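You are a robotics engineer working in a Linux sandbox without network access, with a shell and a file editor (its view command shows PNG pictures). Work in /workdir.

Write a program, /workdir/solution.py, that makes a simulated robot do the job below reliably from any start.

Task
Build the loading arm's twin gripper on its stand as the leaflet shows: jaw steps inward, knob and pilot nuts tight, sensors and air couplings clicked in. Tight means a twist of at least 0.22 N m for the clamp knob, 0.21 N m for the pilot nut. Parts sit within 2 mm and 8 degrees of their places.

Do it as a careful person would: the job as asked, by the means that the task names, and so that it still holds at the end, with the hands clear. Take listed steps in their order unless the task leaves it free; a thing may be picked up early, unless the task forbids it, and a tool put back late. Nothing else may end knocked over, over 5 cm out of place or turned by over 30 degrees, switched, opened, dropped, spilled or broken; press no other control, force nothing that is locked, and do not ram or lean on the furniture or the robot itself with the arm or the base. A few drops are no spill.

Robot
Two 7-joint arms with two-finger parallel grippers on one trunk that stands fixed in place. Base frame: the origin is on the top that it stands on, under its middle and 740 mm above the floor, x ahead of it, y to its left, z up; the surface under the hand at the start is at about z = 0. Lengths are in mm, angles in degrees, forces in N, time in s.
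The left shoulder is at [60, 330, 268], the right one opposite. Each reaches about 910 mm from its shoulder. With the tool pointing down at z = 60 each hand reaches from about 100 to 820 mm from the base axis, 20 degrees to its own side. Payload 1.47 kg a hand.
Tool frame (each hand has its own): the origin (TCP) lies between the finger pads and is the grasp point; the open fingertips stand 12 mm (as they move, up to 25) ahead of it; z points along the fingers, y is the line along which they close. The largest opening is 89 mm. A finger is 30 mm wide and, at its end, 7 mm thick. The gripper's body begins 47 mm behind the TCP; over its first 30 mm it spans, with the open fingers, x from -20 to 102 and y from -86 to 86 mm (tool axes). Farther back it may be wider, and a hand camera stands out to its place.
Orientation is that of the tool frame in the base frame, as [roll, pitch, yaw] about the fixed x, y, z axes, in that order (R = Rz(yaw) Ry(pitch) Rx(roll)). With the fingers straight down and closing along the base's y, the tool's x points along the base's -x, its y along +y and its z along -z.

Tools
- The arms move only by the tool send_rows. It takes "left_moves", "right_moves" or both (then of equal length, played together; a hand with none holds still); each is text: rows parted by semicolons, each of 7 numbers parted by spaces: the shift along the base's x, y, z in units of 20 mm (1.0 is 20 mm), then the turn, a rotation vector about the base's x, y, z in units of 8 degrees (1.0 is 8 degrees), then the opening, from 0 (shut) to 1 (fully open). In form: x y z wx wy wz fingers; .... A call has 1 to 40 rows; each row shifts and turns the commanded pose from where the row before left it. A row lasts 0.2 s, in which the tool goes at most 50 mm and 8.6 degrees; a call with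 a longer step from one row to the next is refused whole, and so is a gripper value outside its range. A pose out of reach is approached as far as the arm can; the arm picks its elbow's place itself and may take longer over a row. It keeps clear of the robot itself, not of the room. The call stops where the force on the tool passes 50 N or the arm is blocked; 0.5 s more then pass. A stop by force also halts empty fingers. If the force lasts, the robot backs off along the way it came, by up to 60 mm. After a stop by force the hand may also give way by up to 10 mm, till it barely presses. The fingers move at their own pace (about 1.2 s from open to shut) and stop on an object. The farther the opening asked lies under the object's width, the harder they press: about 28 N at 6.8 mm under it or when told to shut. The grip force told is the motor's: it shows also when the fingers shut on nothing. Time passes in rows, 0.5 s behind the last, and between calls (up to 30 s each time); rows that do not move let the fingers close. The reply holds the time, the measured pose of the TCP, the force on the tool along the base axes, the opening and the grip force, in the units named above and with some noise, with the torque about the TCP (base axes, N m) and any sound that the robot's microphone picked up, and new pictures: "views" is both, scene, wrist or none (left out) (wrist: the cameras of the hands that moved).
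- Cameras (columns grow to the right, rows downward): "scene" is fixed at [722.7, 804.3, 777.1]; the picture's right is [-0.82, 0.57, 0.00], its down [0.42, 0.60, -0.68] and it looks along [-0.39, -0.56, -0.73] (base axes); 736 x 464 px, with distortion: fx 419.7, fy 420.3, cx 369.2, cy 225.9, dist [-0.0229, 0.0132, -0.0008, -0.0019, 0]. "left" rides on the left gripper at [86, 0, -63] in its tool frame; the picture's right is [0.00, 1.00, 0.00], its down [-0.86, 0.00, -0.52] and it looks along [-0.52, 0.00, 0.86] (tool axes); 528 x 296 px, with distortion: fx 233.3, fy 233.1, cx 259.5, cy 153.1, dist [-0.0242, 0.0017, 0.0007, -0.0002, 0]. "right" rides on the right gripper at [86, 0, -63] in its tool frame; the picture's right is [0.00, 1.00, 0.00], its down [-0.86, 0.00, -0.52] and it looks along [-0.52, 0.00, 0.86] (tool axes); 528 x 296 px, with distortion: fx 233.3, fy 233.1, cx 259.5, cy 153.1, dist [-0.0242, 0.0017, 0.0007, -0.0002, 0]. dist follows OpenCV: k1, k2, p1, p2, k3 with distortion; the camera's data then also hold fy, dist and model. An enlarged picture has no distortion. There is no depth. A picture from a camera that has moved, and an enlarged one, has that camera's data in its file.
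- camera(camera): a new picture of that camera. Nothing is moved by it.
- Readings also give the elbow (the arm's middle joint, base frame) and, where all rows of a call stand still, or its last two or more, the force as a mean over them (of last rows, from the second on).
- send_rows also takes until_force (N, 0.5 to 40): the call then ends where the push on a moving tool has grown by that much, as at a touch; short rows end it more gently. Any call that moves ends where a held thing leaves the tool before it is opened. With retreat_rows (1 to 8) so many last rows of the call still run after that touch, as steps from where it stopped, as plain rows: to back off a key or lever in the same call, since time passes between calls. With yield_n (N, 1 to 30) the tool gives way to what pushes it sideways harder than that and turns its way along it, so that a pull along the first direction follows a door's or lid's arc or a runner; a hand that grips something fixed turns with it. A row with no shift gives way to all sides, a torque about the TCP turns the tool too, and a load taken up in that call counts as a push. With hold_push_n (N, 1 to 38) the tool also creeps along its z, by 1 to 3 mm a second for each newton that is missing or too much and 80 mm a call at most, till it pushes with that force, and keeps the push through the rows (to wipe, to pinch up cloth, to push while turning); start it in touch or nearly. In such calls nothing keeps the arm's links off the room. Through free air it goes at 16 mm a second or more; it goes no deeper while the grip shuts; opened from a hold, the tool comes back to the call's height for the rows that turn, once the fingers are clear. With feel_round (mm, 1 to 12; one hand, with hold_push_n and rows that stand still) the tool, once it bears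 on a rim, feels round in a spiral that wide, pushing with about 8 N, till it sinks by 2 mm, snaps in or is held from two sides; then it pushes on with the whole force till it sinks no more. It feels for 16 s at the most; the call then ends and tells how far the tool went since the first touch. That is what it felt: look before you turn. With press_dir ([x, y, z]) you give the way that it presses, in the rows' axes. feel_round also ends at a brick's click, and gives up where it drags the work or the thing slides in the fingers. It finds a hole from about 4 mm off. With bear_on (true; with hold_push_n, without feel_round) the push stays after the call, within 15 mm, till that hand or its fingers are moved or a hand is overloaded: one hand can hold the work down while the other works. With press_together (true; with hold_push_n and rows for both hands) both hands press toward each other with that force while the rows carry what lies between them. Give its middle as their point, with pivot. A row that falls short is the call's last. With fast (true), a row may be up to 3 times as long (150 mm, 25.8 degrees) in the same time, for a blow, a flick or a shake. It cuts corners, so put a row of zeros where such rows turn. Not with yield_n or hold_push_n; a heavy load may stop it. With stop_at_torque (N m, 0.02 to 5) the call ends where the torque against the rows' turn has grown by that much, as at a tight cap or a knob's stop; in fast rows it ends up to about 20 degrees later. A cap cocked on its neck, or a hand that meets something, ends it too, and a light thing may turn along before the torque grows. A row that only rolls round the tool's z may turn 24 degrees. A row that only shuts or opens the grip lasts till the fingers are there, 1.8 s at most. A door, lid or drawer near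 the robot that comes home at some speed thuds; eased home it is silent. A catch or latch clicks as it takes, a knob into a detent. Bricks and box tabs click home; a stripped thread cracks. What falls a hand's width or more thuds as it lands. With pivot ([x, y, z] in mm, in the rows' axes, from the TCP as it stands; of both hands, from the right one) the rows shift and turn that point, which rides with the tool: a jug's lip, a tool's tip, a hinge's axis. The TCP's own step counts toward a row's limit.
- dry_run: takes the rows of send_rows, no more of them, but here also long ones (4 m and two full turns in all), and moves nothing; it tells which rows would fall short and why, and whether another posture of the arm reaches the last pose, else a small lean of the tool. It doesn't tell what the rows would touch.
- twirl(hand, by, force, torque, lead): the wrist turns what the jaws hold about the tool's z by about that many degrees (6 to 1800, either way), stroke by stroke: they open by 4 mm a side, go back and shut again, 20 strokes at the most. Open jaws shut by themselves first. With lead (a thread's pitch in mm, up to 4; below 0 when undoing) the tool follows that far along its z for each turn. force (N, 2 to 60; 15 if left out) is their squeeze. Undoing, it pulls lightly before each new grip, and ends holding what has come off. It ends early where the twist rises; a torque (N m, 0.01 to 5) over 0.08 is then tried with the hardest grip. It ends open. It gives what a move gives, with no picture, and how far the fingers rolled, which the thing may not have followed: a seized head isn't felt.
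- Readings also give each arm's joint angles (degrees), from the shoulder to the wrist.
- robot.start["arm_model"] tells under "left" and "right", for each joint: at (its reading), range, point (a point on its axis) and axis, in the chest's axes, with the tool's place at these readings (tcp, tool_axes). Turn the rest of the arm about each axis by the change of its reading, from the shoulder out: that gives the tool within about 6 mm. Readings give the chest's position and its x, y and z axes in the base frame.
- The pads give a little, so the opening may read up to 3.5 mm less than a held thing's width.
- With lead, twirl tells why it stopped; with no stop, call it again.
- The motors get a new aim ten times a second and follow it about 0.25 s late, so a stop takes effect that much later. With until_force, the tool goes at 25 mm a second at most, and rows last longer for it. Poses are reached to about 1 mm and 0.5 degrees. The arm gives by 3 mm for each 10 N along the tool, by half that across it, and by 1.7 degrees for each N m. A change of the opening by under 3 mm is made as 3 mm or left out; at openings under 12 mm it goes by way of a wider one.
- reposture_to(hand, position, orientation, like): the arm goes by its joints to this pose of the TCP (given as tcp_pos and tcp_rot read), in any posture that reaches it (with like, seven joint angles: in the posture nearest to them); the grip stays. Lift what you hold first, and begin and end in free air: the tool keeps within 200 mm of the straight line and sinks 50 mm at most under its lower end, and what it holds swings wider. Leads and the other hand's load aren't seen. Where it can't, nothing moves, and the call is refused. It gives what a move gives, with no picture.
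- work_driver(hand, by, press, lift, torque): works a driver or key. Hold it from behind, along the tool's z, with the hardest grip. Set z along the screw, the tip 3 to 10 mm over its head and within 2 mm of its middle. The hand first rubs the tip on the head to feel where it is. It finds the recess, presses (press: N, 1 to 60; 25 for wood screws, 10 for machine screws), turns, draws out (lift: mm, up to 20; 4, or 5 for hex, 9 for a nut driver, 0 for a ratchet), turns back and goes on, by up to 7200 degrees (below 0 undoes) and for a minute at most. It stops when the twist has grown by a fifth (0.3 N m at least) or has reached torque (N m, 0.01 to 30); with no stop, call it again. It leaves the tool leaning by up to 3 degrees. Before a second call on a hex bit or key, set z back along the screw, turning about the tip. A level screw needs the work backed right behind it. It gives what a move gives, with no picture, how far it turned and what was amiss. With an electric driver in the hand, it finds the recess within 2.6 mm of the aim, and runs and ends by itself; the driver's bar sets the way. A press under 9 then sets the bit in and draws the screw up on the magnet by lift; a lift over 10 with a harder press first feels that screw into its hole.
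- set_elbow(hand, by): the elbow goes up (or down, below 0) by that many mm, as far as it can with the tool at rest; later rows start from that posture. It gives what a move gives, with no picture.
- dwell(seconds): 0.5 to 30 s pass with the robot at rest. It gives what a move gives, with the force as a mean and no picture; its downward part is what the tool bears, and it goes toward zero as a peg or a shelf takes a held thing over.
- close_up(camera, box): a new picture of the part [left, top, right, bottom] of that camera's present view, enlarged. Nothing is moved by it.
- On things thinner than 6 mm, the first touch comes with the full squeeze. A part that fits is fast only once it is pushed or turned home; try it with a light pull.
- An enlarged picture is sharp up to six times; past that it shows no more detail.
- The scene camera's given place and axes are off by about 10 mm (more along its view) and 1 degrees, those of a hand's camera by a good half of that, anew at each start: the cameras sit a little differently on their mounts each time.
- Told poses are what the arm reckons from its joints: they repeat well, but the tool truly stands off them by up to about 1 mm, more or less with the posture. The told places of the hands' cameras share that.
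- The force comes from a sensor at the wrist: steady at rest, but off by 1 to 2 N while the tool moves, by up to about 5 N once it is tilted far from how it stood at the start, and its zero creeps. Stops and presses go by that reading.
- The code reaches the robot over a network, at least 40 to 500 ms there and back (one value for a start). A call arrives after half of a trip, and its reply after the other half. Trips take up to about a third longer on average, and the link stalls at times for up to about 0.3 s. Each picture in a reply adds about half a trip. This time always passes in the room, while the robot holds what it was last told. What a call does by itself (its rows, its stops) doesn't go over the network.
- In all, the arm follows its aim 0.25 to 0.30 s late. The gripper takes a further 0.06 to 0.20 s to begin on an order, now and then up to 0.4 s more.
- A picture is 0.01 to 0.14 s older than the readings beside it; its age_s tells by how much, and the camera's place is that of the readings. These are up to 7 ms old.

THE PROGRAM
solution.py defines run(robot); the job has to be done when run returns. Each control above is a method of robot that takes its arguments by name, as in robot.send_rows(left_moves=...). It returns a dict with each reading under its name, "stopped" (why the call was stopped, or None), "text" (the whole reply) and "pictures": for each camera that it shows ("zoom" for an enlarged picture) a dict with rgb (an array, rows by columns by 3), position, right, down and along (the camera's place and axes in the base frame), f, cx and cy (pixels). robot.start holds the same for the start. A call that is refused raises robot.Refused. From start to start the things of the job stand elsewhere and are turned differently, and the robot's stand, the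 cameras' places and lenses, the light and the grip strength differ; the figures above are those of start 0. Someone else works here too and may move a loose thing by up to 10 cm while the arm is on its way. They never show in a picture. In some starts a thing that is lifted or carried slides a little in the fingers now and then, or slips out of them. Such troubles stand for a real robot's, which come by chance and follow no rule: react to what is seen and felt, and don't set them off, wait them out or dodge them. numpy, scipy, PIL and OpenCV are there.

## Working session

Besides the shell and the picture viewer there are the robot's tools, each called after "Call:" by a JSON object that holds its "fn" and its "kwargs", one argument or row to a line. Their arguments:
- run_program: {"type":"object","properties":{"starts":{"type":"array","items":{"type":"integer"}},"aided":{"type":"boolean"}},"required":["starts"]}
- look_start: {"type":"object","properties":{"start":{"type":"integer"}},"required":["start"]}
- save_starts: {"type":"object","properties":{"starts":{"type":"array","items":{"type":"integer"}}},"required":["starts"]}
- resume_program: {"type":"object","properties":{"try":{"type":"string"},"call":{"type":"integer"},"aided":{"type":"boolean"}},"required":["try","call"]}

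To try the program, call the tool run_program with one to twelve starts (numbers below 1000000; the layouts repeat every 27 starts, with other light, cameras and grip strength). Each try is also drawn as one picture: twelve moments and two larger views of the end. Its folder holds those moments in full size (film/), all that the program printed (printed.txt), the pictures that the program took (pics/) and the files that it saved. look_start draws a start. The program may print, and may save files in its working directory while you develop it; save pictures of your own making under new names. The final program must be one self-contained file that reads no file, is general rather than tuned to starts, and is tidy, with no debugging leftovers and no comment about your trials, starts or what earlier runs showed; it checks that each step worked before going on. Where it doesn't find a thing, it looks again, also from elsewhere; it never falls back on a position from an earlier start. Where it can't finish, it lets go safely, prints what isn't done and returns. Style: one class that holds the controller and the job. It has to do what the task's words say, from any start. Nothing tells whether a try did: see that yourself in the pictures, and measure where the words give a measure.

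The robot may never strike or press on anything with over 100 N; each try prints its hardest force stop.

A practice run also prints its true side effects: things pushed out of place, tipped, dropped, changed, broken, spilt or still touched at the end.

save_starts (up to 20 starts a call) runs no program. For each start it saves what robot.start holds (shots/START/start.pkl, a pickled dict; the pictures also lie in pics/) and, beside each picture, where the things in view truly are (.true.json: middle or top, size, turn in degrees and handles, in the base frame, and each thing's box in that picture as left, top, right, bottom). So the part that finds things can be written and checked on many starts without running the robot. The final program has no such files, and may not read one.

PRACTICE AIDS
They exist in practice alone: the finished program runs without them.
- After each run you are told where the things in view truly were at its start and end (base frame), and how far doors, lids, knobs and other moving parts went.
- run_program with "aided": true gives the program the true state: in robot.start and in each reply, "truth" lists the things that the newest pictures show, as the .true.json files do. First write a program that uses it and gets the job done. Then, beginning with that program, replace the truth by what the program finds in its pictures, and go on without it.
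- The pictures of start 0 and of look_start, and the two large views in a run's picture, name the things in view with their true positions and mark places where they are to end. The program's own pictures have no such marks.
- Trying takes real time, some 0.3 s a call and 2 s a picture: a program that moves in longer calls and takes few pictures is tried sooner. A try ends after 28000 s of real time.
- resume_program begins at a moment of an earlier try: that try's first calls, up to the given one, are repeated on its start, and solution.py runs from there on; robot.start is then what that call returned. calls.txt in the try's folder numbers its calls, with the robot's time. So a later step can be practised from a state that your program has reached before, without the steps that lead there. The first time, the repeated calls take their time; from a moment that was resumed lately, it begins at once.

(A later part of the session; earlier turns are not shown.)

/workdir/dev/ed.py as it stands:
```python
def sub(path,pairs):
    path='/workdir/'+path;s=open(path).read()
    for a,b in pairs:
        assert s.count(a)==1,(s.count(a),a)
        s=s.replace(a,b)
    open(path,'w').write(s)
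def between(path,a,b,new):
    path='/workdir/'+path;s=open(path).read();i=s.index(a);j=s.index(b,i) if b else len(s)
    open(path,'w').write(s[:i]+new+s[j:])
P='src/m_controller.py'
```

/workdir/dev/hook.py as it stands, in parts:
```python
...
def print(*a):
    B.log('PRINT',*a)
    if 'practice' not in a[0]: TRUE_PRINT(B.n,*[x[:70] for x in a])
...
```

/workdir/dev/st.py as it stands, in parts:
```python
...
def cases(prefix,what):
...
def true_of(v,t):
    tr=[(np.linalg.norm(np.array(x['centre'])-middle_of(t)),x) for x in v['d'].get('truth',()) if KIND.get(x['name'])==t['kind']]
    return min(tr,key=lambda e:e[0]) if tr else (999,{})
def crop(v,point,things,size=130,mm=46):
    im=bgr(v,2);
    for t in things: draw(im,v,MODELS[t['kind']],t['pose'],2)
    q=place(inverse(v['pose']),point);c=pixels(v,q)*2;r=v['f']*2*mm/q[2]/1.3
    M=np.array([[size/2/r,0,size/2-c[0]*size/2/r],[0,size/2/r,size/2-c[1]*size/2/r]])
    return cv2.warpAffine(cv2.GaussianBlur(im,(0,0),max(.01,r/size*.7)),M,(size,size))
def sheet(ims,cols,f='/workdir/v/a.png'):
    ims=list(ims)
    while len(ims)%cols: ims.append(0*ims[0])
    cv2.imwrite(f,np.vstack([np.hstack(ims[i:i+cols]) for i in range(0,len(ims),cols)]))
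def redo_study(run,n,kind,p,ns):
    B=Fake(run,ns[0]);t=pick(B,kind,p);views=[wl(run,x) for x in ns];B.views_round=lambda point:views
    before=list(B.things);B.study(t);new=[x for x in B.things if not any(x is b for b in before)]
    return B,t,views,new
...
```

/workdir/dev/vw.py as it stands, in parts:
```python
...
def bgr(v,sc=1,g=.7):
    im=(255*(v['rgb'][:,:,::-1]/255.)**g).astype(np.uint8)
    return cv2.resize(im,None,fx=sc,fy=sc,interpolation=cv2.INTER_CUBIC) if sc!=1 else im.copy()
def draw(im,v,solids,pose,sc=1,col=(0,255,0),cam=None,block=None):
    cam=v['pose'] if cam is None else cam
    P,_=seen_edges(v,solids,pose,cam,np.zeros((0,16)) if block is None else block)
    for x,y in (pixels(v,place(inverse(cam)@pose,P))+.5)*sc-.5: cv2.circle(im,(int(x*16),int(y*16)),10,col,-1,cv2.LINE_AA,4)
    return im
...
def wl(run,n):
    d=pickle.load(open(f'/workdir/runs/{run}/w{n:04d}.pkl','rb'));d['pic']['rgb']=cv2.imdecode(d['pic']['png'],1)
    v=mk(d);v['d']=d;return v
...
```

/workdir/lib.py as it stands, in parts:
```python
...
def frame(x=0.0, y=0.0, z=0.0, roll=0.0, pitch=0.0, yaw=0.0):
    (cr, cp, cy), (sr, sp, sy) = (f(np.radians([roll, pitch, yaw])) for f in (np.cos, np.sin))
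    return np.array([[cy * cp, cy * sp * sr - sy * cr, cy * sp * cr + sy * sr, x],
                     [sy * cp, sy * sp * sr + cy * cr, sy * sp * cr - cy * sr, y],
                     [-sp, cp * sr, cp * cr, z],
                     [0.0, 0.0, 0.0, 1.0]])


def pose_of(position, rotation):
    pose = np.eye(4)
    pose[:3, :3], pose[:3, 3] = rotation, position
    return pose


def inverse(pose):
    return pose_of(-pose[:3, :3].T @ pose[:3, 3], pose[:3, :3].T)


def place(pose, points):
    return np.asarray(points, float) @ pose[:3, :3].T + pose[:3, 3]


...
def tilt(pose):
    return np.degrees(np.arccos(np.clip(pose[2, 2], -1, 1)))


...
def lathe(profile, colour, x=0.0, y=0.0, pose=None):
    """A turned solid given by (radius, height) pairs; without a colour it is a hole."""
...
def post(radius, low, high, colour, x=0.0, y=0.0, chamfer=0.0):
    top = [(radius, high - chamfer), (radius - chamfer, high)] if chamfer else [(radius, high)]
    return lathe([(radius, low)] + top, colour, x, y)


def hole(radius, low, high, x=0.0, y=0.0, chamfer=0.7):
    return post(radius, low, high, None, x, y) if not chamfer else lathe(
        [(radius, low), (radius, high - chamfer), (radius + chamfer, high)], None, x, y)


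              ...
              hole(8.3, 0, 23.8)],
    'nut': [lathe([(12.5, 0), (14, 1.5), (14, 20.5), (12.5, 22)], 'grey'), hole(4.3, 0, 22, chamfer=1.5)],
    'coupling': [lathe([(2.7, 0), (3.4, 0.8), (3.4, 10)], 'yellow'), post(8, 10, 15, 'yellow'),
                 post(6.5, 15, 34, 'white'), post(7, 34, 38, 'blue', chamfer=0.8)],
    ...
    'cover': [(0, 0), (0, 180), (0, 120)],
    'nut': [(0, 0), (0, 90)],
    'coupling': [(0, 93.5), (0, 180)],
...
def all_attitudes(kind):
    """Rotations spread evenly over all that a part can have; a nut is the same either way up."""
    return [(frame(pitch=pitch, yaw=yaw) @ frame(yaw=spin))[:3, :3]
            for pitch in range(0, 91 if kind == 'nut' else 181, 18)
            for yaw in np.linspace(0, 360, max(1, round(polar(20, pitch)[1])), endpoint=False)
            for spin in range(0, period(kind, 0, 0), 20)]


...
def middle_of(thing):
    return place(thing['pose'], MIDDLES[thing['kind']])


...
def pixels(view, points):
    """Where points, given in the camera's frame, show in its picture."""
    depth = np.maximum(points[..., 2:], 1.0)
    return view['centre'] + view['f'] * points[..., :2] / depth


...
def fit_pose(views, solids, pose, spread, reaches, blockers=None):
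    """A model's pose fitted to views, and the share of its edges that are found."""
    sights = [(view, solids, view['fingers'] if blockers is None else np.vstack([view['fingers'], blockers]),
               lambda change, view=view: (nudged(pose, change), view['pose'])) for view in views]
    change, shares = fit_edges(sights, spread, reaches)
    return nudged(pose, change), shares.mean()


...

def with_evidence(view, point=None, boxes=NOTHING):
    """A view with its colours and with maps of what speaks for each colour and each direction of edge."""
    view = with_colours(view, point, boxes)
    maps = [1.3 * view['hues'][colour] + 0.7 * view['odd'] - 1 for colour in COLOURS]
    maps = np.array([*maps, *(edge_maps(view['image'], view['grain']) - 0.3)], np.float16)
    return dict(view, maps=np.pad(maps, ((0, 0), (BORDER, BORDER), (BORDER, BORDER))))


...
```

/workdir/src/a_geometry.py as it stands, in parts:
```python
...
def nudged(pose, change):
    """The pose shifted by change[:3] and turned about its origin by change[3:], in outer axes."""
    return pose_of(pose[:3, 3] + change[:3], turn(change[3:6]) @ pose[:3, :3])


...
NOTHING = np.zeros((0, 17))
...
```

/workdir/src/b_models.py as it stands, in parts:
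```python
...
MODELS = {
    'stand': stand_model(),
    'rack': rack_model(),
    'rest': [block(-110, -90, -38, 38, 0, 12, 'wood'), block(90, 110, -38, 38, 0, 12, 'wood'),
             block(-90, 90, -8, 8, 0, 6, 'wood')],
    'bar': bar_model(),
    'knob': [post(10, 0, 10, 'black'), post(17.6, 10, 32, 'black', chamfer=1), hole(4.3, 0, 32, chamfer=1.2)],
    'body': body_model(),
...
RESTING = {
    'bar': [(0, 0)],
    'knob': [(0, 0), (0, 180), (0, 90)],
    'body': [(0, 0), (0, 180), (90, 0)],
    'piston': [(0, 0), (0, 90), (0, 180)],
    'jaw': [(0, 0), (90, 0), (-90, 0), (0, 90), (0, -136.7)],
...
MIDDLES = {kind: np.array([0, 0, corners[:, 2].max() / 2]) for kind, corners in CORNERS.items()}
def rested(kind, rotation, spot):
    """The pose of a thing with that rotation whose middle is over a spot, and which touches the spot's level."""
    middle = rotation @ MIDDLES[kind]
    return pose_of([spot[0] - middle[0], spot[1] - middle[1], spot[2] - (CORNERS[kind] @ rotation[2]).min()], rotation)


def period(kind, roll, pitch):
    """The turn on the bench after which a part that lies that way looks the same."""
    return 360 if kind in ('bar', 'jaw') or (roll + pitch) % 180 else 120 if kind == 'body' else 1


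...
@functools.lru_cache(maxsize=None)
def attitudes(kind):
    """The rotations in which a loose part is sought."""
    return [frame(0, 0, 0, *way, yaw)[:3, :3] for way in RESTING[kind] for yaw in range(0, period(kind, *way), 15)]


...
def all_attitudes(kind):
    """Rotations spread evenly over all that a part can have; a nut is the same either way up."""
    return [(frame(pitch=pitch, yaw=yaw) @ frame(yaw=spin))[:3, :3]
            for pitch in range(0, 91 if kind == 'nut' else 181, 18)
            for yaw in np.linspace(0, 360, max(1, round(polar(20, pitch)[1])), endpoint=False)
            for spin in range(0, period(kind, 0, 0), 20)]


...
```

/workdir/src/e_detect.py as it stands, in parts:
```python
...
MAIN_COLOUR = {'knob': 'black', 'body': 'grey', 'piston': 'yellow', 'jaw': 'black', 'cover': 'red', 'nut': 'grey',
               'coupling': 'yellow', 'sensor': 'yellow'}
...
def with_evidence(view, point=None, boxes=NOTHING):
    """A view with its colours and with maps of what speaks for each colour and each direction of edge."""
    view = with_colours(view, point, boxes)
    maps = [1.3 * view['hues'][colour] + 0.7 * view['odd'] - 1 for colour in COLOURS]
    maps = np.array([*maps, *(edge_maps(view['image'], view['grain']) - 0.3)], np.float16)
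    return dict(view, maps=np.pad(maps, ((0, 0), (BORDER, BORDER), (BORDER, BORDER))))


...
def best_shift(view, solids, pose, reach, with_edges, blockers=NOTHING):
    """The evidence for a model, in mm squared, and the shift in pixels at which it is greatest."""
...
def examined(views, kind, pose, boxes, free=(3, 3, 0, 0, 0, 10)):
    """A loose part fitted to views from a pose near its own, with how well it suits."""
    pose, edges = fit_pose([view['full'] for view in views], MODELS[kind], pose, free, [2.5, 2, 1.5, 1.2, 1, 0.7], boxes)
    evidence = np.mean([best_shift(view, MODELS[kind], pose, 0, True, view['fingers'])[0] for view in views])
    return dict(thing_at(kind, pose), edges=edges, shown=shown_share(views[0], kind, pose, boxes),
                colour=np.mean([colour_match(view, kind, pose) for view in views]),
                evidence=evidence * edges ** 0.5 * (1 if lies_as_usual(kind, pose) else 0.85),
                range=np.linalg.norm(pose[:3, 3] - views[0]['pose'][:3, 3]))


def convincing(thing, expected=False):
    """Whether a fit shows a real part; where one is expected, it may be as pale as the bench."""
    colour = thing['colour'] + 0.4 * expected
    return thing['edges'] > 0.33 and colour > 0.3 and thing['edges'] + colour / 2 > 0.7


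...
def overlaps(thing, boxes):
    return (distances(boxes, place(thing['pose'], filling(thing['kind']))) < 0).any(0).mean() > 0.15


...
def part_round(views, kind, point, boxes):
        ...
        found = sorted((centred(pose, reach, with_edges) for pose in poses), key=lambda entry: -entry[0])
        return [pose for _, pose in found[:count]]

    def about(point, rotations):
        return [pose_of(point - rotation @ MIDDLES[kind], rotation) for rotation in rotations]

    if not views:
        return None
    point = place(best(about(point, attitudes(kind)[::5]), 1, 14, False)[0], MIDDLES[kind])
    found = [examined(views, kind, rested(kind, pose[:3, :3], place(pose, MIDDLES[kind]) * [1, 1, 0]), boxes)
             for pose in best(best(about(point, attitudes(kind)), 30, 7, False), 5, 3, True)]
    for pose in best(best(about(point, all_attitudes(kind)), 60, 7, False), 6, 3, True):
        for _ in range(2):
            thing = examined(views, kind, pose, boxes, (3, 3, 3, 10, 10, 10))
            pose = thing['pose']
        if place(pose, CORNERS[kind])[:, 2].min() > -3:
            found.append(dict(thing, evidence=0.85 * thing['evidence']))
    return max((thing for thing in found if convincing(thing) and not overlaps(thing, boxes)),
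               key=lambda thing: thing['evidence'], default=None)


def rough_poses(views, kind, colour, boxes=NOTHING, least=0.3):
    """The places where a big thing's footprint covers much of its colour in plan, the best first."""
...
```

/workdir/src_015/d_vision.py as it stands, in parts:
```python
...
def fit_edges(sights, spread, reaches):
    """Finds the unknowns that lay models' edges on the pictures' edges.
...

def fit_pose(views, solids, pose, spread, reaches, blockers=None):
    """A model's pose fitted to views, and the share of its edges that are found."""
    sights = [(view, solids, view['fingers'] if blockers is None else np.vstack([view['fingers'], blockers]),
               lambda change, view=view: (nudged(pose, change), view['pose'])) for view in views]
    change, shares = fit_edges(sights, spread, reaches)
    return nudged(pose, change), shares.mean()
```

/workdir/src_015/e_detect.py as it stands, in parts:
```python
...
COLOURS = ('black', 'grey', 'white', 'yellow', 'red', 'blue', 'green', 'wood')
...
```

```bash
cd /workdir && cat > dev/t30.py <<'EOF'
from st import *
import lib
def nut(p):
    rc,hc,g,rb,z1,rk,k0,k1,ct,H,rh,ch=p
    return [lathe([(rc-.8,0),(rc,.8),(rc,hc)],'grey'),lathe([(rb-1.3,g),(rb,z1),(rb,H-ct),(rb-ct,H)],'grey'),post(rk,k0,k1,'grey'),
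            lathe([(rh+ch,0),(rh,ch),(rh,H-ch),(rh+ch,H)],None)]
p=np.array([12,3.6,4.3,13.2,5.6,14,6.4,19.3,1.5,22,4.3,1.3])
run='019_start3';S=wl(run,377)['d']['stand']
V=[wl(run,n) for n in (377,381,387,591,597,602)]
tr=[x for x in V[0]['d']['truth'] if 'nut' in x['name']][0];print(tr)
best=[]
for yaw in range(0,360,10):
    R=frame(0,0,0,0,90,yaw)[:3,:3];pose=pose_of(np.array(tr['centre'])-R@[0,0,11],R)
    q,s=fit_pose(V[:3],nut(p),pose,[3,3,1,3,3,8],[2.5,2,1.5,1.2,1,.7]);best.append((s,yaw,q))
best.sort(key=lambda e:-e[0]);print([(round(s,2),y) for s,y,_ in best[:8]])
q=best[0][2]
sets=[V[:3],V[3:],[wl(run,n) for n in (499,515,519,522)]]
poses=[q,q,place(S,[233,-6,0])];poses[2]=frame(*poses[2])
def score(p,upd=False):
    out=[]
    for i,vs in enumerate(sets):
        for v in vs:
            k=(i,id(v));q,s=fit_pose([v],nut(p),PV.get(k,poses[i]),[.7,.7,.3,1,1,2],[1.5,1,.7,.7] if upd else [.7,.7]);out.append(s)
            if upd: PV[k]=q
    return np.mean(out)
PV={}
for i in range(3): poses[i]=fit_pose(sets[i],nut(p),poses[i],[3,3,1,3,3,8],[2.5,2,1.5,1.2,1,.7])[0]
score(p,True);cur=score(p)
for step in (.5,.25,.25):
    for j in range(len(p)):
        for d in (step,-step):
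            c=p.copy();c[j]+=d;s=score(c)
            if s>cur+.002: p,cur=c,s;break
    score(p,True);cur=score(p);print(p,cur)
ims=[]
for i,vs in enumerate(sets):
    for v in vs[:3 if i<2 else 2]:
        a=draw(bgr(v,4,1.1),v,nut(p),PV[(i,id(v))],4);c=np.int32(pixels(v,place(inverse(v['pose']),place(PV[(i,id(v))],[0,0,11])))*4);ims.append(a[c[1]-200:c[1]+200,c[0]-195:c[0]+195])
sheet(ims,4)
EOF
time ./py dev/t30.py
```

```text
{'name': 'pilot nut', 'centre': [322.0, -370.0, 14.0], 'size': [28.0, 28.0, 22.0], 'yaw': 162.0, 'tilt': 90, 'foot_top_z': [-4.0, 32.0]}
[(np.float64(0.49), 70), (np.float64(0.42), 80), (np.float64(0.39), 250), (np.float64(0.38), 340), (np.float64(0.38), 350), (np.float64(0.38), 60), (np.float64(0.38), 160), (np.float64(0.37), 170)]
[12.5  4.1  4.3 13.7  5.6 14.5  6.4 19.3  1.5 22.   4.3  1.3] 0.5712490849958475
[12.5   4.1   4.3  13.95  5.6  14.5   6.4  19.3   1.5  22.    4.3   1.55] 0.6019094101778231
[12.5   4.1   4.3  13.95  5.6  14.5   6.15 19.3   1.5  22.    4.3   1.55] 0.6081380349041812
real	0m6.259s
user	0m5.981s
sys	0m0.165s
```

View /workdir/v/a.png

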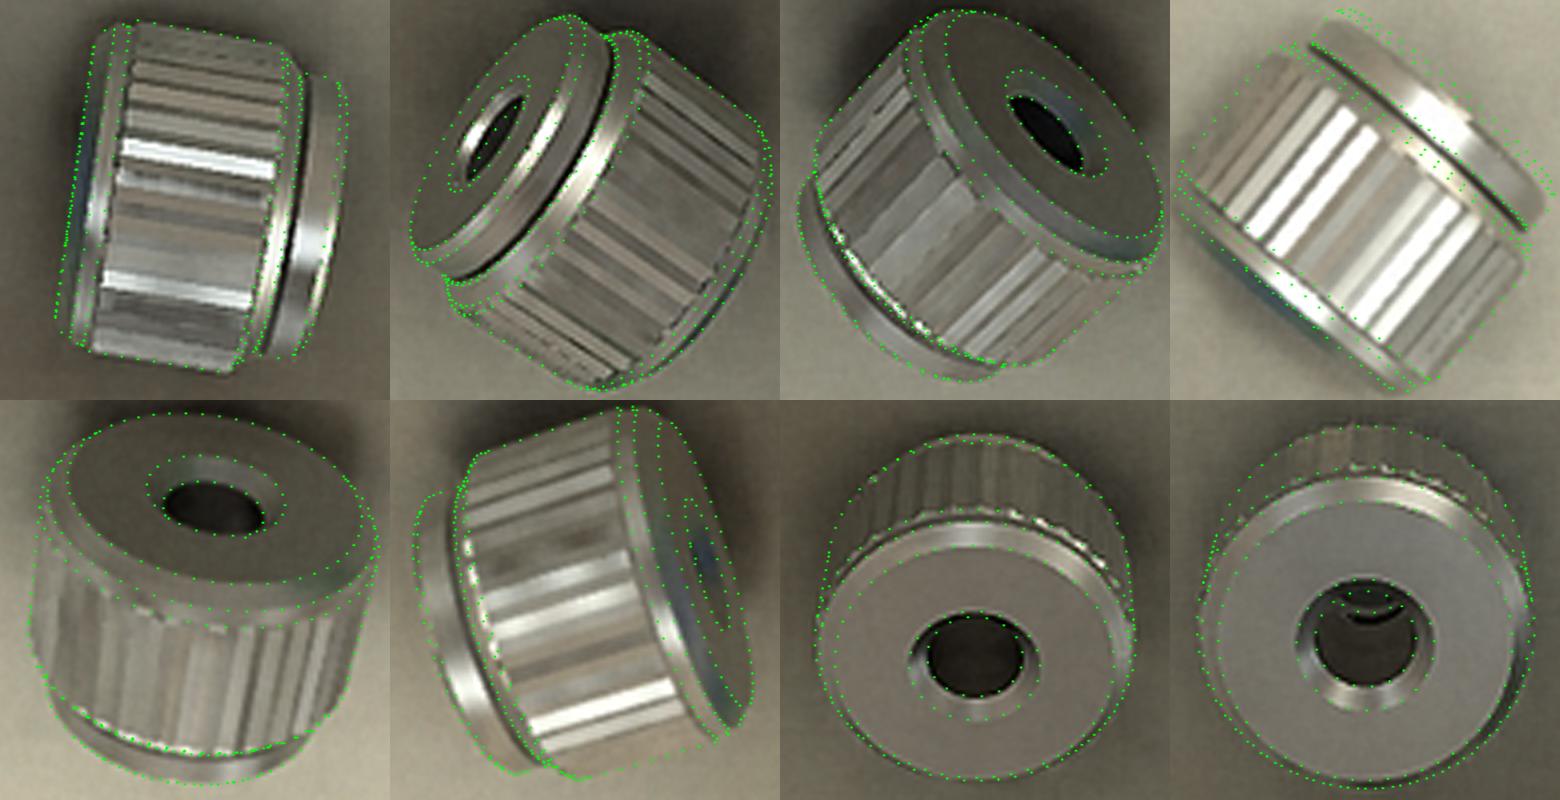

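```bash
cd /workdir && cp -r src src_019 && grep -n "nut" src/*.py | cut -c1-170 && ./py - <<'EOF'
from ed import *
sub('src/b_models.py',[("""    'nut': [lathe([(12.5, 0), (14, 1.5), (14, 20.5), (12.5, 22)], 'grey'), hole(4.3, 0, 22, chamfer=1.5)],
""","""    'nut': [lathe([(11.7, 0), (12.5, 0.8), (12.5, 4.1)], 'grey'),
            lathe([(12.6, 4.3), (14.2, 6.1), (14.2, 19.3), (14, 20.5), (12.5, 22)], 'grey'),
            lathe([(5.7, 0), (4.3, 1.4), (4.3, 20.5), (5.8, 22)], None)],
"""),("'nut': [(0, 0), (0, 90)],","'nut': [(0, 0), (0, 90), (0, 180)],"),
("Rotations spread evenly over all that a part can have; a nut is the same either way up.","Rotations spread evenly over all that a part can have."),
("range(0, 91 if kind == 'nut' else 181, 18)","range(0, 181, 18)")])
EOF
./py build.py; cat > dev/t31.py <<'EOF'
from st import *
import lib,sys
kinds=sys.argv[2].split(',');ims=[];part=sys.argv[3] if len(sys.argv)>3 else '0/1';a,b=map(int,part.split('/'))
if os.environ.get('ALL'): lib.convincing=lambda t,expected=False:True
for i,c in enumerate([c for p in sys.argv[1].split(',') for c in cases(p,'STUDY') if c[2] in kinds][a::b]):
    t0=time.time();B,t,views,new=redo_study(*c[:5]);d,tr=true_of(views[0],new[0] if new else t)
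    f=new[0] if new else None
    print(i,c[0][9:],c[1],c[2],'was e%.2f'%t['edges'],'->','t%d e%.2f c%.2f ev%d z%.0f moved %.0f'%(tilt(f['pose']),f['edges'],f.get('colour',0),f.get('evidence',0),middle_of(f)[2],np.linalg.norm(middle_of(f)-middle_of(t))) if f else None,'T %.0f t%s'%(d,tr.get('tilt')) if d<60 else '','%.0fs'%(time.time()-t0),flush=True)
    im=np.hstack([crop(v,middle_of(f or t),new if k else [],130,60 if c[2]=='body' else 40) for k,v in enumerate((views*3)[:2])]);cv2.putText(im,str(i),(2,14),0,.5,(0,0,255),2);ims.append(im)
sheet(ims,6,os.environ.get('OUT','/workdir/v/a.png'))
EOF
time ALL=1 ./py dev/t31.py 019 nut
```

```text
src/b_models.py:68:    'nut': [lathe([(12.5, 0), (14, 1.5), (14, 20.5), (12.5, 22)], 'grey'), hole(4.3, 0, 22, chamfer=1.5)],
src/b_models.py:76:COUNTS = {'knob': 1, 'body': 2, 'piston': 2, 'jaw': 6, 'cover': 2, 'nut': 2, 'coupling': 2, 'sensor': 2}
src/b_models.py:84:    'nut': [(0, 0), (0, 90)],
src/b_models.py:122:    """Rotations spread evenly over all that a part can have; a nut is the same either way up."""
src/b_models.py:124:            for pitch in range(0, 91 if kind == 'nut' else 181, 18)
src/e_detect.py:5:MAIN_COLOUR = {'knob': 'black', 'body': 'grey', 'piston': 'yellow', 'jaw': 'black', 'cover': 'red', 'nut': 'grey',
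src/e_detect.py:208:             'nut': area['grey'] > 150, 'body': area['grey'] > 300}
src/f_plan.py:9:         + [('nut', frame(rod, 0, 100)) for rod in RODS]
src/f_plan.py:12:SCREWS, PLUGS = ('knob', 'nut'), ('coupling', 'sensor')
src/f_plan.py:15:ENTRY = {'bar': 28, 'knob': 16, 'body': 74, 'piston': 62, 'jaw': 10, 'cover': 38, 'nut': 14,
src/f_plan.py:18:SLIDE_LIMIT = {'bar': 26, 'knob': 1.5, 'nut': 1.5, 'jaw': 1.5}     # the turn in the fingers that a lean can make up for
src/f_plan.py:36:    'nut': [((0, 0, 12), ACROSS, 27, 0), ((0, 0, 17), ACROSS, 27, 15), ((0, 0, 11), UPRIGHT, 22, 40)],
src/m_controller.py:5:THREAD_TOP = 11.8           # how far over its seat a nut or knob is let go, just clear of its thread
0 0 223 nut was e0.00 -> t0 e0.44 c0.64 ev671 z11 moved 6  6s
1 2 288 nut was e0.39 -> t0 e0.38 c0.67 ev589 z11 moved 1  7s
2 2 330 nut was e0.47 -> t0 e0.47 c0.72 ev706 z11 moved 0  8s
3 2 383 nut was e0.44 -> t0 e0.32 c0.71 ev545 z11 moved 1 T 1 t0 6s
4 2 424 nut was e0.49 -> t8 e0.31 c0.71 ev445 z11 moved 2 T 3 t0 4s
5 3 387 nut was e0.51 -> t180 e0.36 c0.13 ev68 z11 moved 3 T 4 t90 6s
6 3 398 nut was e0.00 -> None  4s
7 3 409 nut was e0.00 -> t180 e0.31 c0.03 ev72 z11 moved 11  2s
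8 3 468 nut was e0.57 -> t4 e0.57 c0.32 ev443 z11 moved 1  4s
9 3 481 nut was e0.53 -> t90 e0.52 c0.04 ev162 z14 moved 4 T 0 t90 6s
10 3 496 nut was e0.39 -> t65 e0.14 c0.18 ev-14 z16 moved 11  7s
11 3 522 nut was e0.55 -> t0 e0.49 c0.27 ev349 z11 moved 1  4s
12 3 531 nut was e0.54 -> t90 e0.51 c0.05 ev188 z14 moved 4 T 1 t90 5s
13 3 541 nut was e0.00 -> t90 e0.19 c-0.18 ev-140 z14 moved 17  9s
14 3 602 nut was e0.45 -> t90 e0.34 c0.25 ev162 z14 moved 4 T 3 t90 4s
15 3 612 nut was e0.00 -> t75 e0.16 c0.02 ev-65 z66 moved 29  6s
16 3 622 nut was e0.00 -> None  2s
17 3 678 nut was e0.00 -> t90 e0.05 c0.15 ev-65 z14 moved 26  4s
18 3 688 nut was e0.00 -> t69 e0.16 c0.32 ev47 z29 moved 69  9s
19 3 746 nut was e0.51 -> t90 e0.38 c0.16 ev168 z14 moved 4 T 0 t90 4s
20 3 756 nut was e0.00 -> t90 e0.12 c-0.23 ev-107 z60 moved 23  3s
21 3 816 nut was e0.68 -> t0 e0.65 c-0.06 ev249 z12 moved 1  2s
22 3 827 nut was e0.00 -> t90 e0.18 c0.03 ev-38 z14 moved 6  8s
23 3 837 nut was e0.00 -> t52 e0.24 c0.19 ev54 z13 moved 21  3s
24 8 643 nut was e0.52 -> t0 e0.58 c0.39 ev518 z12 moved 1  9s
25 8 681 nut was e0.41 -> t36 e0.58 c0.30 ev420 z17 moved 6 T 2 t36 5s
26 8 693 nut was e0.00 -> t90 e0.16 c0.08 ev-51 z14 moved 36  7s
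27 8 703 nut was e0.00 -> t90 e0.16 c-0.02 ev-45 z14 moved 22  5s
28 10 793 nut was e0.52 -> t180 e0.24 c0.32 ev125 z11 moved 3 T 2 t0 8s
29 10 852 nut was e0.63 -> t0 e0.59 c0.15 ev450 z11 moved 1  2s
30 10 865 nut was e0.60 -> t4 e0.48 c0.22 ev366 z11 moved 1 T 1 t0 9s
31 10 907 nut was e0.52 -> t90 e0.22 c0.36 ev125 z14 moved 5  7s
32 10 922 nut was e0.51 -> t179 e0.49 c0.02 ev275 z12 moved 2 T 1 t180 6s
33 10 932 nut was e0.00 -> t131 e0.35 c0.07 ev6 z18 moved 23  5s
34 13 273 nut was e0.53 -> t0 e0.32 c0.61 ev457 z11 moved 0  7s
35 13 288 nut was e0.00 -> None  7s
36 13 299 nut was e0.00 -> t108 e0.19 c0.07 ev23 z20 moved 19  6s
37 13 377 nut was e0.55 -> t1 e0.53 c0.67 ev678 z12 moved 1  9s
real	3m34.533s
user	3m32.339s
sys	0m0.430s
```

View /workdir/v/a.png

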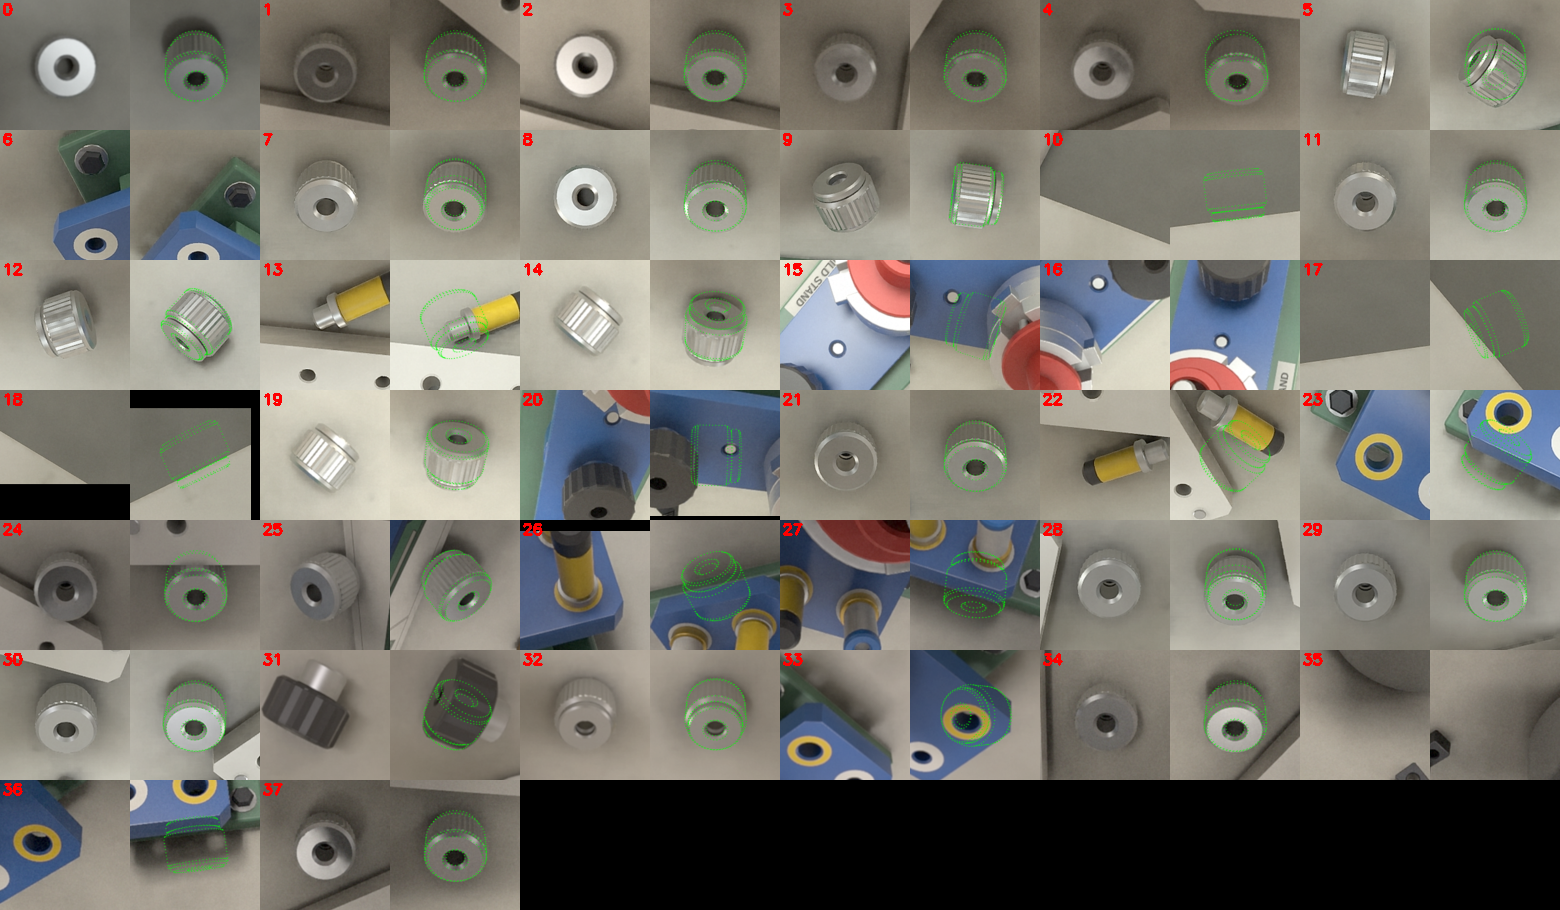

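```bash
cd /workdir && ./py - <<'EOF'
from ed import *
sub('src/b_models.py',[("'knob': [post(10, 0, 10, 'black'),","'knob': [post(10, 0, 10, 'grey'),")])
between('src/d_vision.py',"def fit_pose(","\n\n\0" if 0 else "    return nudged(pose, change), shares.mean()",'''def fit_pose(views, solids, pose, spread, reaches, blockers=NOTHING):
    """A model's pose fitted to views, each of which may be a little off, and the share of its edges that are found."""
    sights = [(view, solids, np.vstack([view['fingers'], blockers]),
               lambda change, view=view, i=i: (nudged(pose, change[:6]), view['pose'] @ frame(*change[6 + 2 * i:][:2])))
              for i, view in enumerate(views)]
    change, shares = fit_edges(sights, [*spread] + [0.5 * (len(views) > 1)] * 2 * len(views), reaches)
''')
EOF
tail -14 src/d_vision.py; cat dev/ed.py; sed -n 1,74p src/a_geometry.py | grep -n "def \|^[A-Z]"
```

```text
        if len(free):
            unknowns[free] += np.linalg.lstsq(np.vstack(slopes), np.concatenate(misses), rcond=None)[0]
    return unknowns, shares


def fit_pose(views, solids, pose, spread, reaches, blockers=NOTHING):
    """A model's pose fitted to views, each of which may be a little off, and the share of its edges that are found."""
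    sights = [(view, solids, np.vstack([view['fingers'], blockers]),
               lambda change, view=view, i=i: (nudged(pose, change[:6]), view['pose'] @ frame(*change[6 + 2 * i:][:2])))
              for i, view in enumerate(views)]
    change, shares = fit_edges(sights, [*spread] + [0.5 * (len(views) > 1)] * 2 * len(views), reaches)
    return nudged(pose, change), shares.mean()


def sub(path,pairs):
    path='/workdir/'+path;s=open(path).read()
    for a,b in pairs:
        assert s.count(a)==1,(s.count(a),a)
        s=s.replace(a,b)
    open(path,'w').write(s)
def between(path,a,b,new):
    path='/workdir/'+path;s=open(path).read();i=s.index(a);j=s.index(b,i) if b else len(s)
    open(path,'w').write(s[:i]+new+s[j:])
P='src/m_controller.py'
3:Things are found by matching solid models against the hand cameras' pictures. Every move is
5:Lengths are in mm and angles in degrees; a pose is a 4 x 4 matrix.
16:UP = np.array([0.0, 0.0, 1.0])
19:def turn(vector):
23:def turn_vector(rotation):
27:def frame(x=0.0, y=0.0, z=0.0, roll=0.0, pitch=0.0, yaw=0.0):
35:def pose_of(position, rotation):
41:def inverse(pose):
45:def place(pose, points):
49:def nudged(pose, change):
54:def raised(pose, height):
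58:def gap(a, b):
64:def tilt(pose):
68:def heading(vector):
72:def wrapped(angle):
```

```bash
cd /workdir && grep -n "attitudes(" src/*.py dev/m*.py | cut -c1-150; ./py - <<'EOF'
from ed import *
sub('src/b_models.py',[('''def attitudes(kind):
    """The rotations in which a loose part is sought."""
    return [frame(0, 0, 0, *way, yaw)[:3, :3] for way in RESTING[kind] for yaw in range(0, period(kind, *way), 15)]''',
'''def attitudes(kind, *ways):
    """The rotations of a loose part that lies in some of the ways in which it can, or in any."""
    return [frame(0, 0, 0, *way, yaw)[:3, :3]
            for way in ways or RESTING[kind] for yaw in range(0, period(kind, *way), 15)]''')])
sub('src/e_detect.py',[("""    maps = [1.3 * view['hues'][colour] + 0.7 * view['odd'] - 1 for colour in COLOURS]
""","""    maps = [1.3 * view['hues'][colour] + 0.7 * view['odd'] - 1 for colour in COLOURS]
    maps[COLOURS.index('grey')] += 0.6 * (1 - view['odd'])      # bright metal may mirror the bench
"""),
("evidence = np.mean([best_shift(view, MODELS[kind], pose, 0, True, view['fingers'])[0] for view in views])","evidence = np.mean([best_shift(view, MODELS[kind], pose, 1, True, view['fingers'])[0] for view in views])"),
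("""    point = place(best(about(point, attitudes(kind)[::5]), 1, 14, False)[0], MIDDLES[kind])
    found = [examined(views, kind, rested(kind, pose[:3, :3], place(pose, MIDDLES[kind]) * [1, 1, 0]), boxes)
             for pose in best(best(about(point, attitudes(kind)), 30, 7, False), 5, 3, True)]
    for pose in best(best(about(point, all_attitudes(kind)), 60, 7, False), 6, 3, True):
""","""    pale = MAIN_COLOUR[kind] == 'grey'
    point = place(best(about(point, attitudes(kind)[::5]), 1, 14, pale)[0], MIDDLES[kind])
    found = [examined(views, kind, rested(kind, pose[:3, :3], place(pose, MIDDLES[kind]) * [1, 1, 0]), boxes)
             for way in RESTING[kind] for pose in best(best(about(point, attitudes(kind, way)), 8, 7, pale), 2, 3, True)]
    for pose in best(best(about(point, all_attitudes(kind)), 60, 7, kind == 'nut'), 6, 3, True):
"""),
("    return max((thing for thing in found if convincing(thing) and not overlaps(thing, boxes)),\n               key=lambda thing: thing['evidence'], default=None)\n\n\ndef rough","    SPY.append(found)\n    return max((thing for thing in found if convincing(thing) and not overlaps(thing, boxes)),\n               key=lambda thing: thing['evidence'], default=None)\n\n\nSPY = []\n\n\ndef rough")])
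sub('dev/t31.py',[("t0=time.time();B,","t0=time.time();lib.SPY.clear();B,"),("    im=np.hstack","""    if os.environ.get('SPY') and lib.SPY:
        al=[x for s in lib.SPY for x in s];cl={}
        for x in sorted(al,key=lambda x:x['evidence']): cl[round(tilt(x['pose'])/45)]=x
        print('      ',' | '.join('t%d e%.2f c%.2f ev%d'%(tilt(x['pose']),x['edges'],x['colour'],x['evidence']) for k,x in sorted(cl.items())))
    im=np.hstack""")])
EOF
./py build.py; (SPY=1 ALL=1 ./py dev/t31.py 019 nut 0/2 > /tmp/o1 &  SPY=1 ALL=1 OUT=/tmp/b.png ./py dev/t31.py 019 nut 1/2 > /tmp/o2; wait); cat /tmp/o1 /tmp/o2
```

```text
src/b_models.py:117:def attitudes(kind):
src/b_models.py:123:def all_attitudes(kind):
src/e_detect.py:174:        tries = [(*slid(view, kind, rested(kind, rotation, spot), reach, False), kind) for rotation in attitudes(kind)]
src/e_detect.py:301:    point = place(best(about(point, attitudes(kind)[::5]), 1, 14, False)[0], MIDDLES[kind])
src/e_detect.py:303:             for pose in best(best(about(point, attitudes(kind)), 30, 7, False), 5, 3, True)]
src/e_detect.py:304:    for pose in best(best(about(point, all_attitudes(kind)), 60, 7, False), 6, 3, True):
0 0 223 nut was e0.00 -> t0 e0.52 c0.73 ev804 z11 moved 6  10s
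       t0 e0.52 c0.73 ev804 | t90 e0.19 c0.68 ev172 | t180 e0.41 c0.75 ev596
1 2 330 nut was e0.47 -> t0 e0.57 c0.77 ev864 z11 moved 0  14s
       t0 e0.57 c0.77 ev864 | t55 e0.13 c0.08 ev-32 | t90 e0.21 c0.75 ev178 | t180 e0.37 c0.79 ev527
2 2 424 nut was e0.49 -> t0 e0.50 c0.77 ev796 z11 moved 0 T 1 t0 6s
       t0 e0.50 c0.77 ev796 | t90 e0.19 c0.74 ev192 | t180 e0.29 c0.78 ev407
3 3 398 nut was e0.00 -> t126 e0.21 c0.02 ev15 z26 moved 44  6s
       t0 e0.07 c-0.03 ev-81 | t53 e0.15 c0.01 ev-37 | t105 e0.07 c0.03 ev-44 | t126 e0.21 c0.02 ev15 | t180 e0.24 c-0.10 ev-70
4 3 468 nut was e0.57 -> t0 e0.70 c0.50 ev727 z11 moved 1  7s
       t0 e0.70 c0.50 ev727 | t90 e0.22 c0.44 ev108 | t180 e0.44 c0.53 ev457
5 3 496 nut was e0.39 -> t66 e0.16 c0.42 ev49 z20 moved 14  13s
       t0 e0.06 c0.29 ev-14 | t66 e0.16 c0.42 ev49 | t90 e0.05 c0.22 ev-22 | t113 e0.15 c0.39 ev48 | t180 e0.06 c0.35 ev-32
6 3 531 nut was e0.54 -> t90 e0.63 c0.33 ev396 z14 moved 4 T 1 t90 8s
       t0 e0.32 c0.37 ev239 | t64 e0.35 c-0.25 ev100 | t90 e0.63 c0.33 ev396 | t180 e0.35 c0.40 ev203
7 3 602 nut was e0.45 -> t90 e0.50 c0.43 ev379 z14 moved 6 T 1 t90 5s
       t0 e0.26 c0.42 ev213 | t90 e0.50 c0.43 ev379 | t180 e0.28 c0.45 ev195
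8 3 622 nut was e0.00 -> t74 e0.16 c-0.17 ev-85 z65 moved 10  3s
       t0 e0.00 c-0.24 ev0 | t90 e0.00 c-0.25 ev0 | t113 e0.19 c-0.12 ev-51 | t180 e0.00 c-0.24 ev0
9 3 688 nut was e0.00 -> t69 e0.26 c0.46 ev99 z44 moved 68  13s
       t6 e0.05 c0.39 ev6 | t67 e0.15 c0.45 ev51 | t69 e0.26 c0.46 ev99 | t112 e0.11 c0.16 ev-32 | t180 e0.04 c0.28 ev-34
10 3 756 nut was e0.00 -> t132 e0.40 c0.47 ev27 z37 moved 64  4s
       t0 e0.00 c0.40 ev0 | t78 e0.35 c0.44 ev73 | t132 e0.40 c0.47 ev27 | t180 e0.00 c0.00 ev0
11 3 827 nut was e0.00 -> t90 e0.22 c0.11 ev11 z14 moved 4  13s
       t0 e0.20 c0.04 ev1 | t53 e0.16 c0.00 ev-27 | t90 e0.22 c0.11 ev11 | t180 e0.19 c0.05 ev-16
12 8 643 nut was e0.52 -> t0 e0.59 c0.50 ev706 z11 moved 1  13s
       t0 e0.59 c0.50 ev706 | t90 e0.21 c0.55 ev143 | t180 e0.37 c0.49 ev396
13 8 693 nut was e0.00 -> t73 e0.27 c-0.13 ev-13 z32 moved 23  10s
       t0 e0.13 c0.14 ev-43 | t55 e0.27 c-0.11 ev-22 | t73 e0.27 c-0.13 ev-13 | t118 e0.29 c-0.10 ev-18 | t180 e0.24 c-0.04 ev-54
14 10 793 nut was e0.52 -> t0 e0.62 c0.47 ev709 z11 moved 0 T 0 t0 13s
       t0 e0.62 c0.47 ev709 | t90 e0.23 c0.42 ev133 | t180 e0.38 c0.50 ev378
15 10 865 nut was e0.60 -> t0 e0.65 c0.43 ev713 z11 moved 0 T 0 t0 12s
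       t0 e0.65 c0.43 ev713 | t90 e0.27 c0.40 ev114 | t180 e0.41 c0.46 ev429
16 10 922 nut was e0.51 -> t180 e0.50 c0.32 ev442 z11 moved 1 T 1 t180 9s
       t0 e0.29 c0.27 ev274 | t90 e0.19 c0.22 ev45 | t180 e0.50 c0.32 ev442
17 13 273 nut was e0.53 -> t0 e0.56 c0.69 ev721 z11 moved 1  9s
       t0 e0.56 c0.69 ev721 | t90 e0.21 c0.67 ev170 | t145 e0.21 c0.61 ev139 | t180 e0.33 c0.68 ev365
18 13 299 nut was e0.00 -> t109 e0.15 c0.18 ev13 z21 moved 17  8s
       t15 e0.12 c0.18 ev-11 | t56 e0.17 c0.13 ev7 | t109 e0.15 c0.18 ev13 | t180 e0.15 c0.18 ev-36
0 2 288 nut was e0.39 -> t0 e0.54 c0.73 ev761 z11 moved 1  10s
       t0 e0.54 c0.73 ev761 | t90 e0.21 c0.73 ev181 | t180 e0.34 c0.74 ev431
1 2 383 nut was e0.44 -> t0 e0.45 c0.78 ev717 z11 moved 1 T 1 t0 10s
       t0 e0.45 c0.78 ev717 | t90 e0.16 c0.71 ev151 | t180 e0.28 c0.78 ev366
2 3 387 nut was e0.51 -> t90 e0.65 c0.30 ev373 z14 moved 2 T 0 t90 9s
       t0 e0.33 c0.34 ev257 | t90 e0.65 c0.30 ev373 | t180 e0.36 c0.38 ev203
3 3 409 nut was e0.00 -> t0 e0.60 c0.25 ev466 z11 moved 11  3s
       t0 e0.60 c0.25 ev466 | t90 e0.21 c0.23 ev17 | t180 e0.37 c0.30 ev253
4 3 481 nut was e0.53 -> t90 e0.65 c0.32 ev413 z14 moved 4 T 0 t90 10s
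       t0 e0.33 c0.34 ev212 | t90 e0.65 c0.32 ev413 | t180 e0.29 c0.36 ev166
5 3 522 nut was e0.55 -> t0 e0.58 c0.46 ev567 z11 moved 0  6s
       t0 e0.58 c0.46 ev567 | t90 e0.19 c0.46 ev102 | t180 e0.37 c0.50 ev307
6 3 541 nut was e0.00 -> t90 e0.17 c-0.02 ev-62 z14 moved 20  12s
       t0 e0.20 c0.04 ev-25 | t90 e0.20 c0.02 ev-9 | t180 e0.18 c0.04 ev-23
7 3 612 nut was e0.00 -> t50 e0.10 c0.08 ev-28 z69 moved 32  10s
       t0 e0.00 c-0.03 ev0 | t50 e0.10 c0.08 ev-28 | t90 e0.00 c-0.01 ev0 | t127 e0.14 c-0.03 ev-34 | t180 e0.00 c-0.05 ev0
8 3 678 nut was e0.00 -> t65 e0.11 c0.45 ev29 z13 moved 33  7s
       t0 e0.03 c0.27 ev-18 | t65 e0.11 c0.45 ev29 | t90 e0.09 c0.25 ev-7 | t180 e0.04 c0.22 ev-47
9 3 746 nut was e0.51 -> t90 e0.49 c0.41 ev368 z14 moved 4 T 0 t90 7s
       t0 e0.28 c0.43 ev219 | t90 e0.49 c0.41 ev368 | t118 e0.15 c-0.19 ev-32 | t180 e0.29 c0.46 ev184
10 3 816 nut was e0.68 -> t0 e0.65 c0.26 ev500 z11 moved 1  3s
       t0 e0.65 c0.26 ev500 | t90 e0.19 c0.26 ev22 | t180 e0.41 c0.28 ev295
11 3 837 nut was e0.00 -> t93 e0.29 c-0.07 ev76 z24 moved 31  4s
       t0 e0.23 c0.22 ev7 | t64 e0.22 c0.20 ev42 | t90 e0.38 c-0.11 ev126 | t180 e0.21 c0.23 ev-6
12 8 681 nut was e0.41 -> t36 e0.66 c0.43 ev511 z17 moved 6 T 2 t36 6s
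       t0 e0.24 c0.49 ev269 | t36 e0.66 c0.43 ev511 | t90 e0.23 c0.44 ev132 | t145 e0.42 c0.43 ev320 | t180 e0.21 c0.48 ev134
13 8 703 nut was e0.00 -> t107 e0.13 c0.04 ev23 z24 moved 9  8s
       t0 e0.12 c0.04 ev-39 | t107 e0.13 c0.04 ev23 | t180 e0.12 c0.04 ev-46
14 10 852 nut was e0.63 -> t0 e0.66 c0.39 ev664 z11 moved 1  4s
       t0 e0.66 c0.39 ev664 | t90 e0.18 c0.38 ev73 | t180 e0.46 c0.42 ev452
15 10 907 nut was e0.52 -> t90 e0.23 c0.38 ev151 z14 moved 6  10s
       t0 e0.17 c0.38 ev142 | t31 e0.21 c0.41 ev121 | t90 e0.23 c0.38 ev151 | t180 e0.18 c0.37 ev73
16 10 932 nut was e0.00 -> t127 e0.36 c0.12 ev79 z15 moved 23  9s
       t0 e0.12 c0.18 ev-27 | t54 e0.14 c0.22 ev52 | t69 e0.17 c0.13 ev35 | t127 e0.36 c0.12 ev79 | t180 e0.10 c0.20 ev-35
17 13 288 nut was e0.00 -> t90 e0.09 c0.26 ev-17 z14 moved 10  10s
       t0 e0.09 c0.23 ev-26 | t90 e0.09 c0.26 ev-17 | t180 e0.09 c0.26 ev-44
18 13 377 nut was e0.55 -> t0 e0.58 c0.75 ev885 z11 moved 0  12s
       t0 e0.58 c0.75 ev885 | t90 e0.23 c0.75 ev217 | t180 e0.37 c0.75 ev506
```

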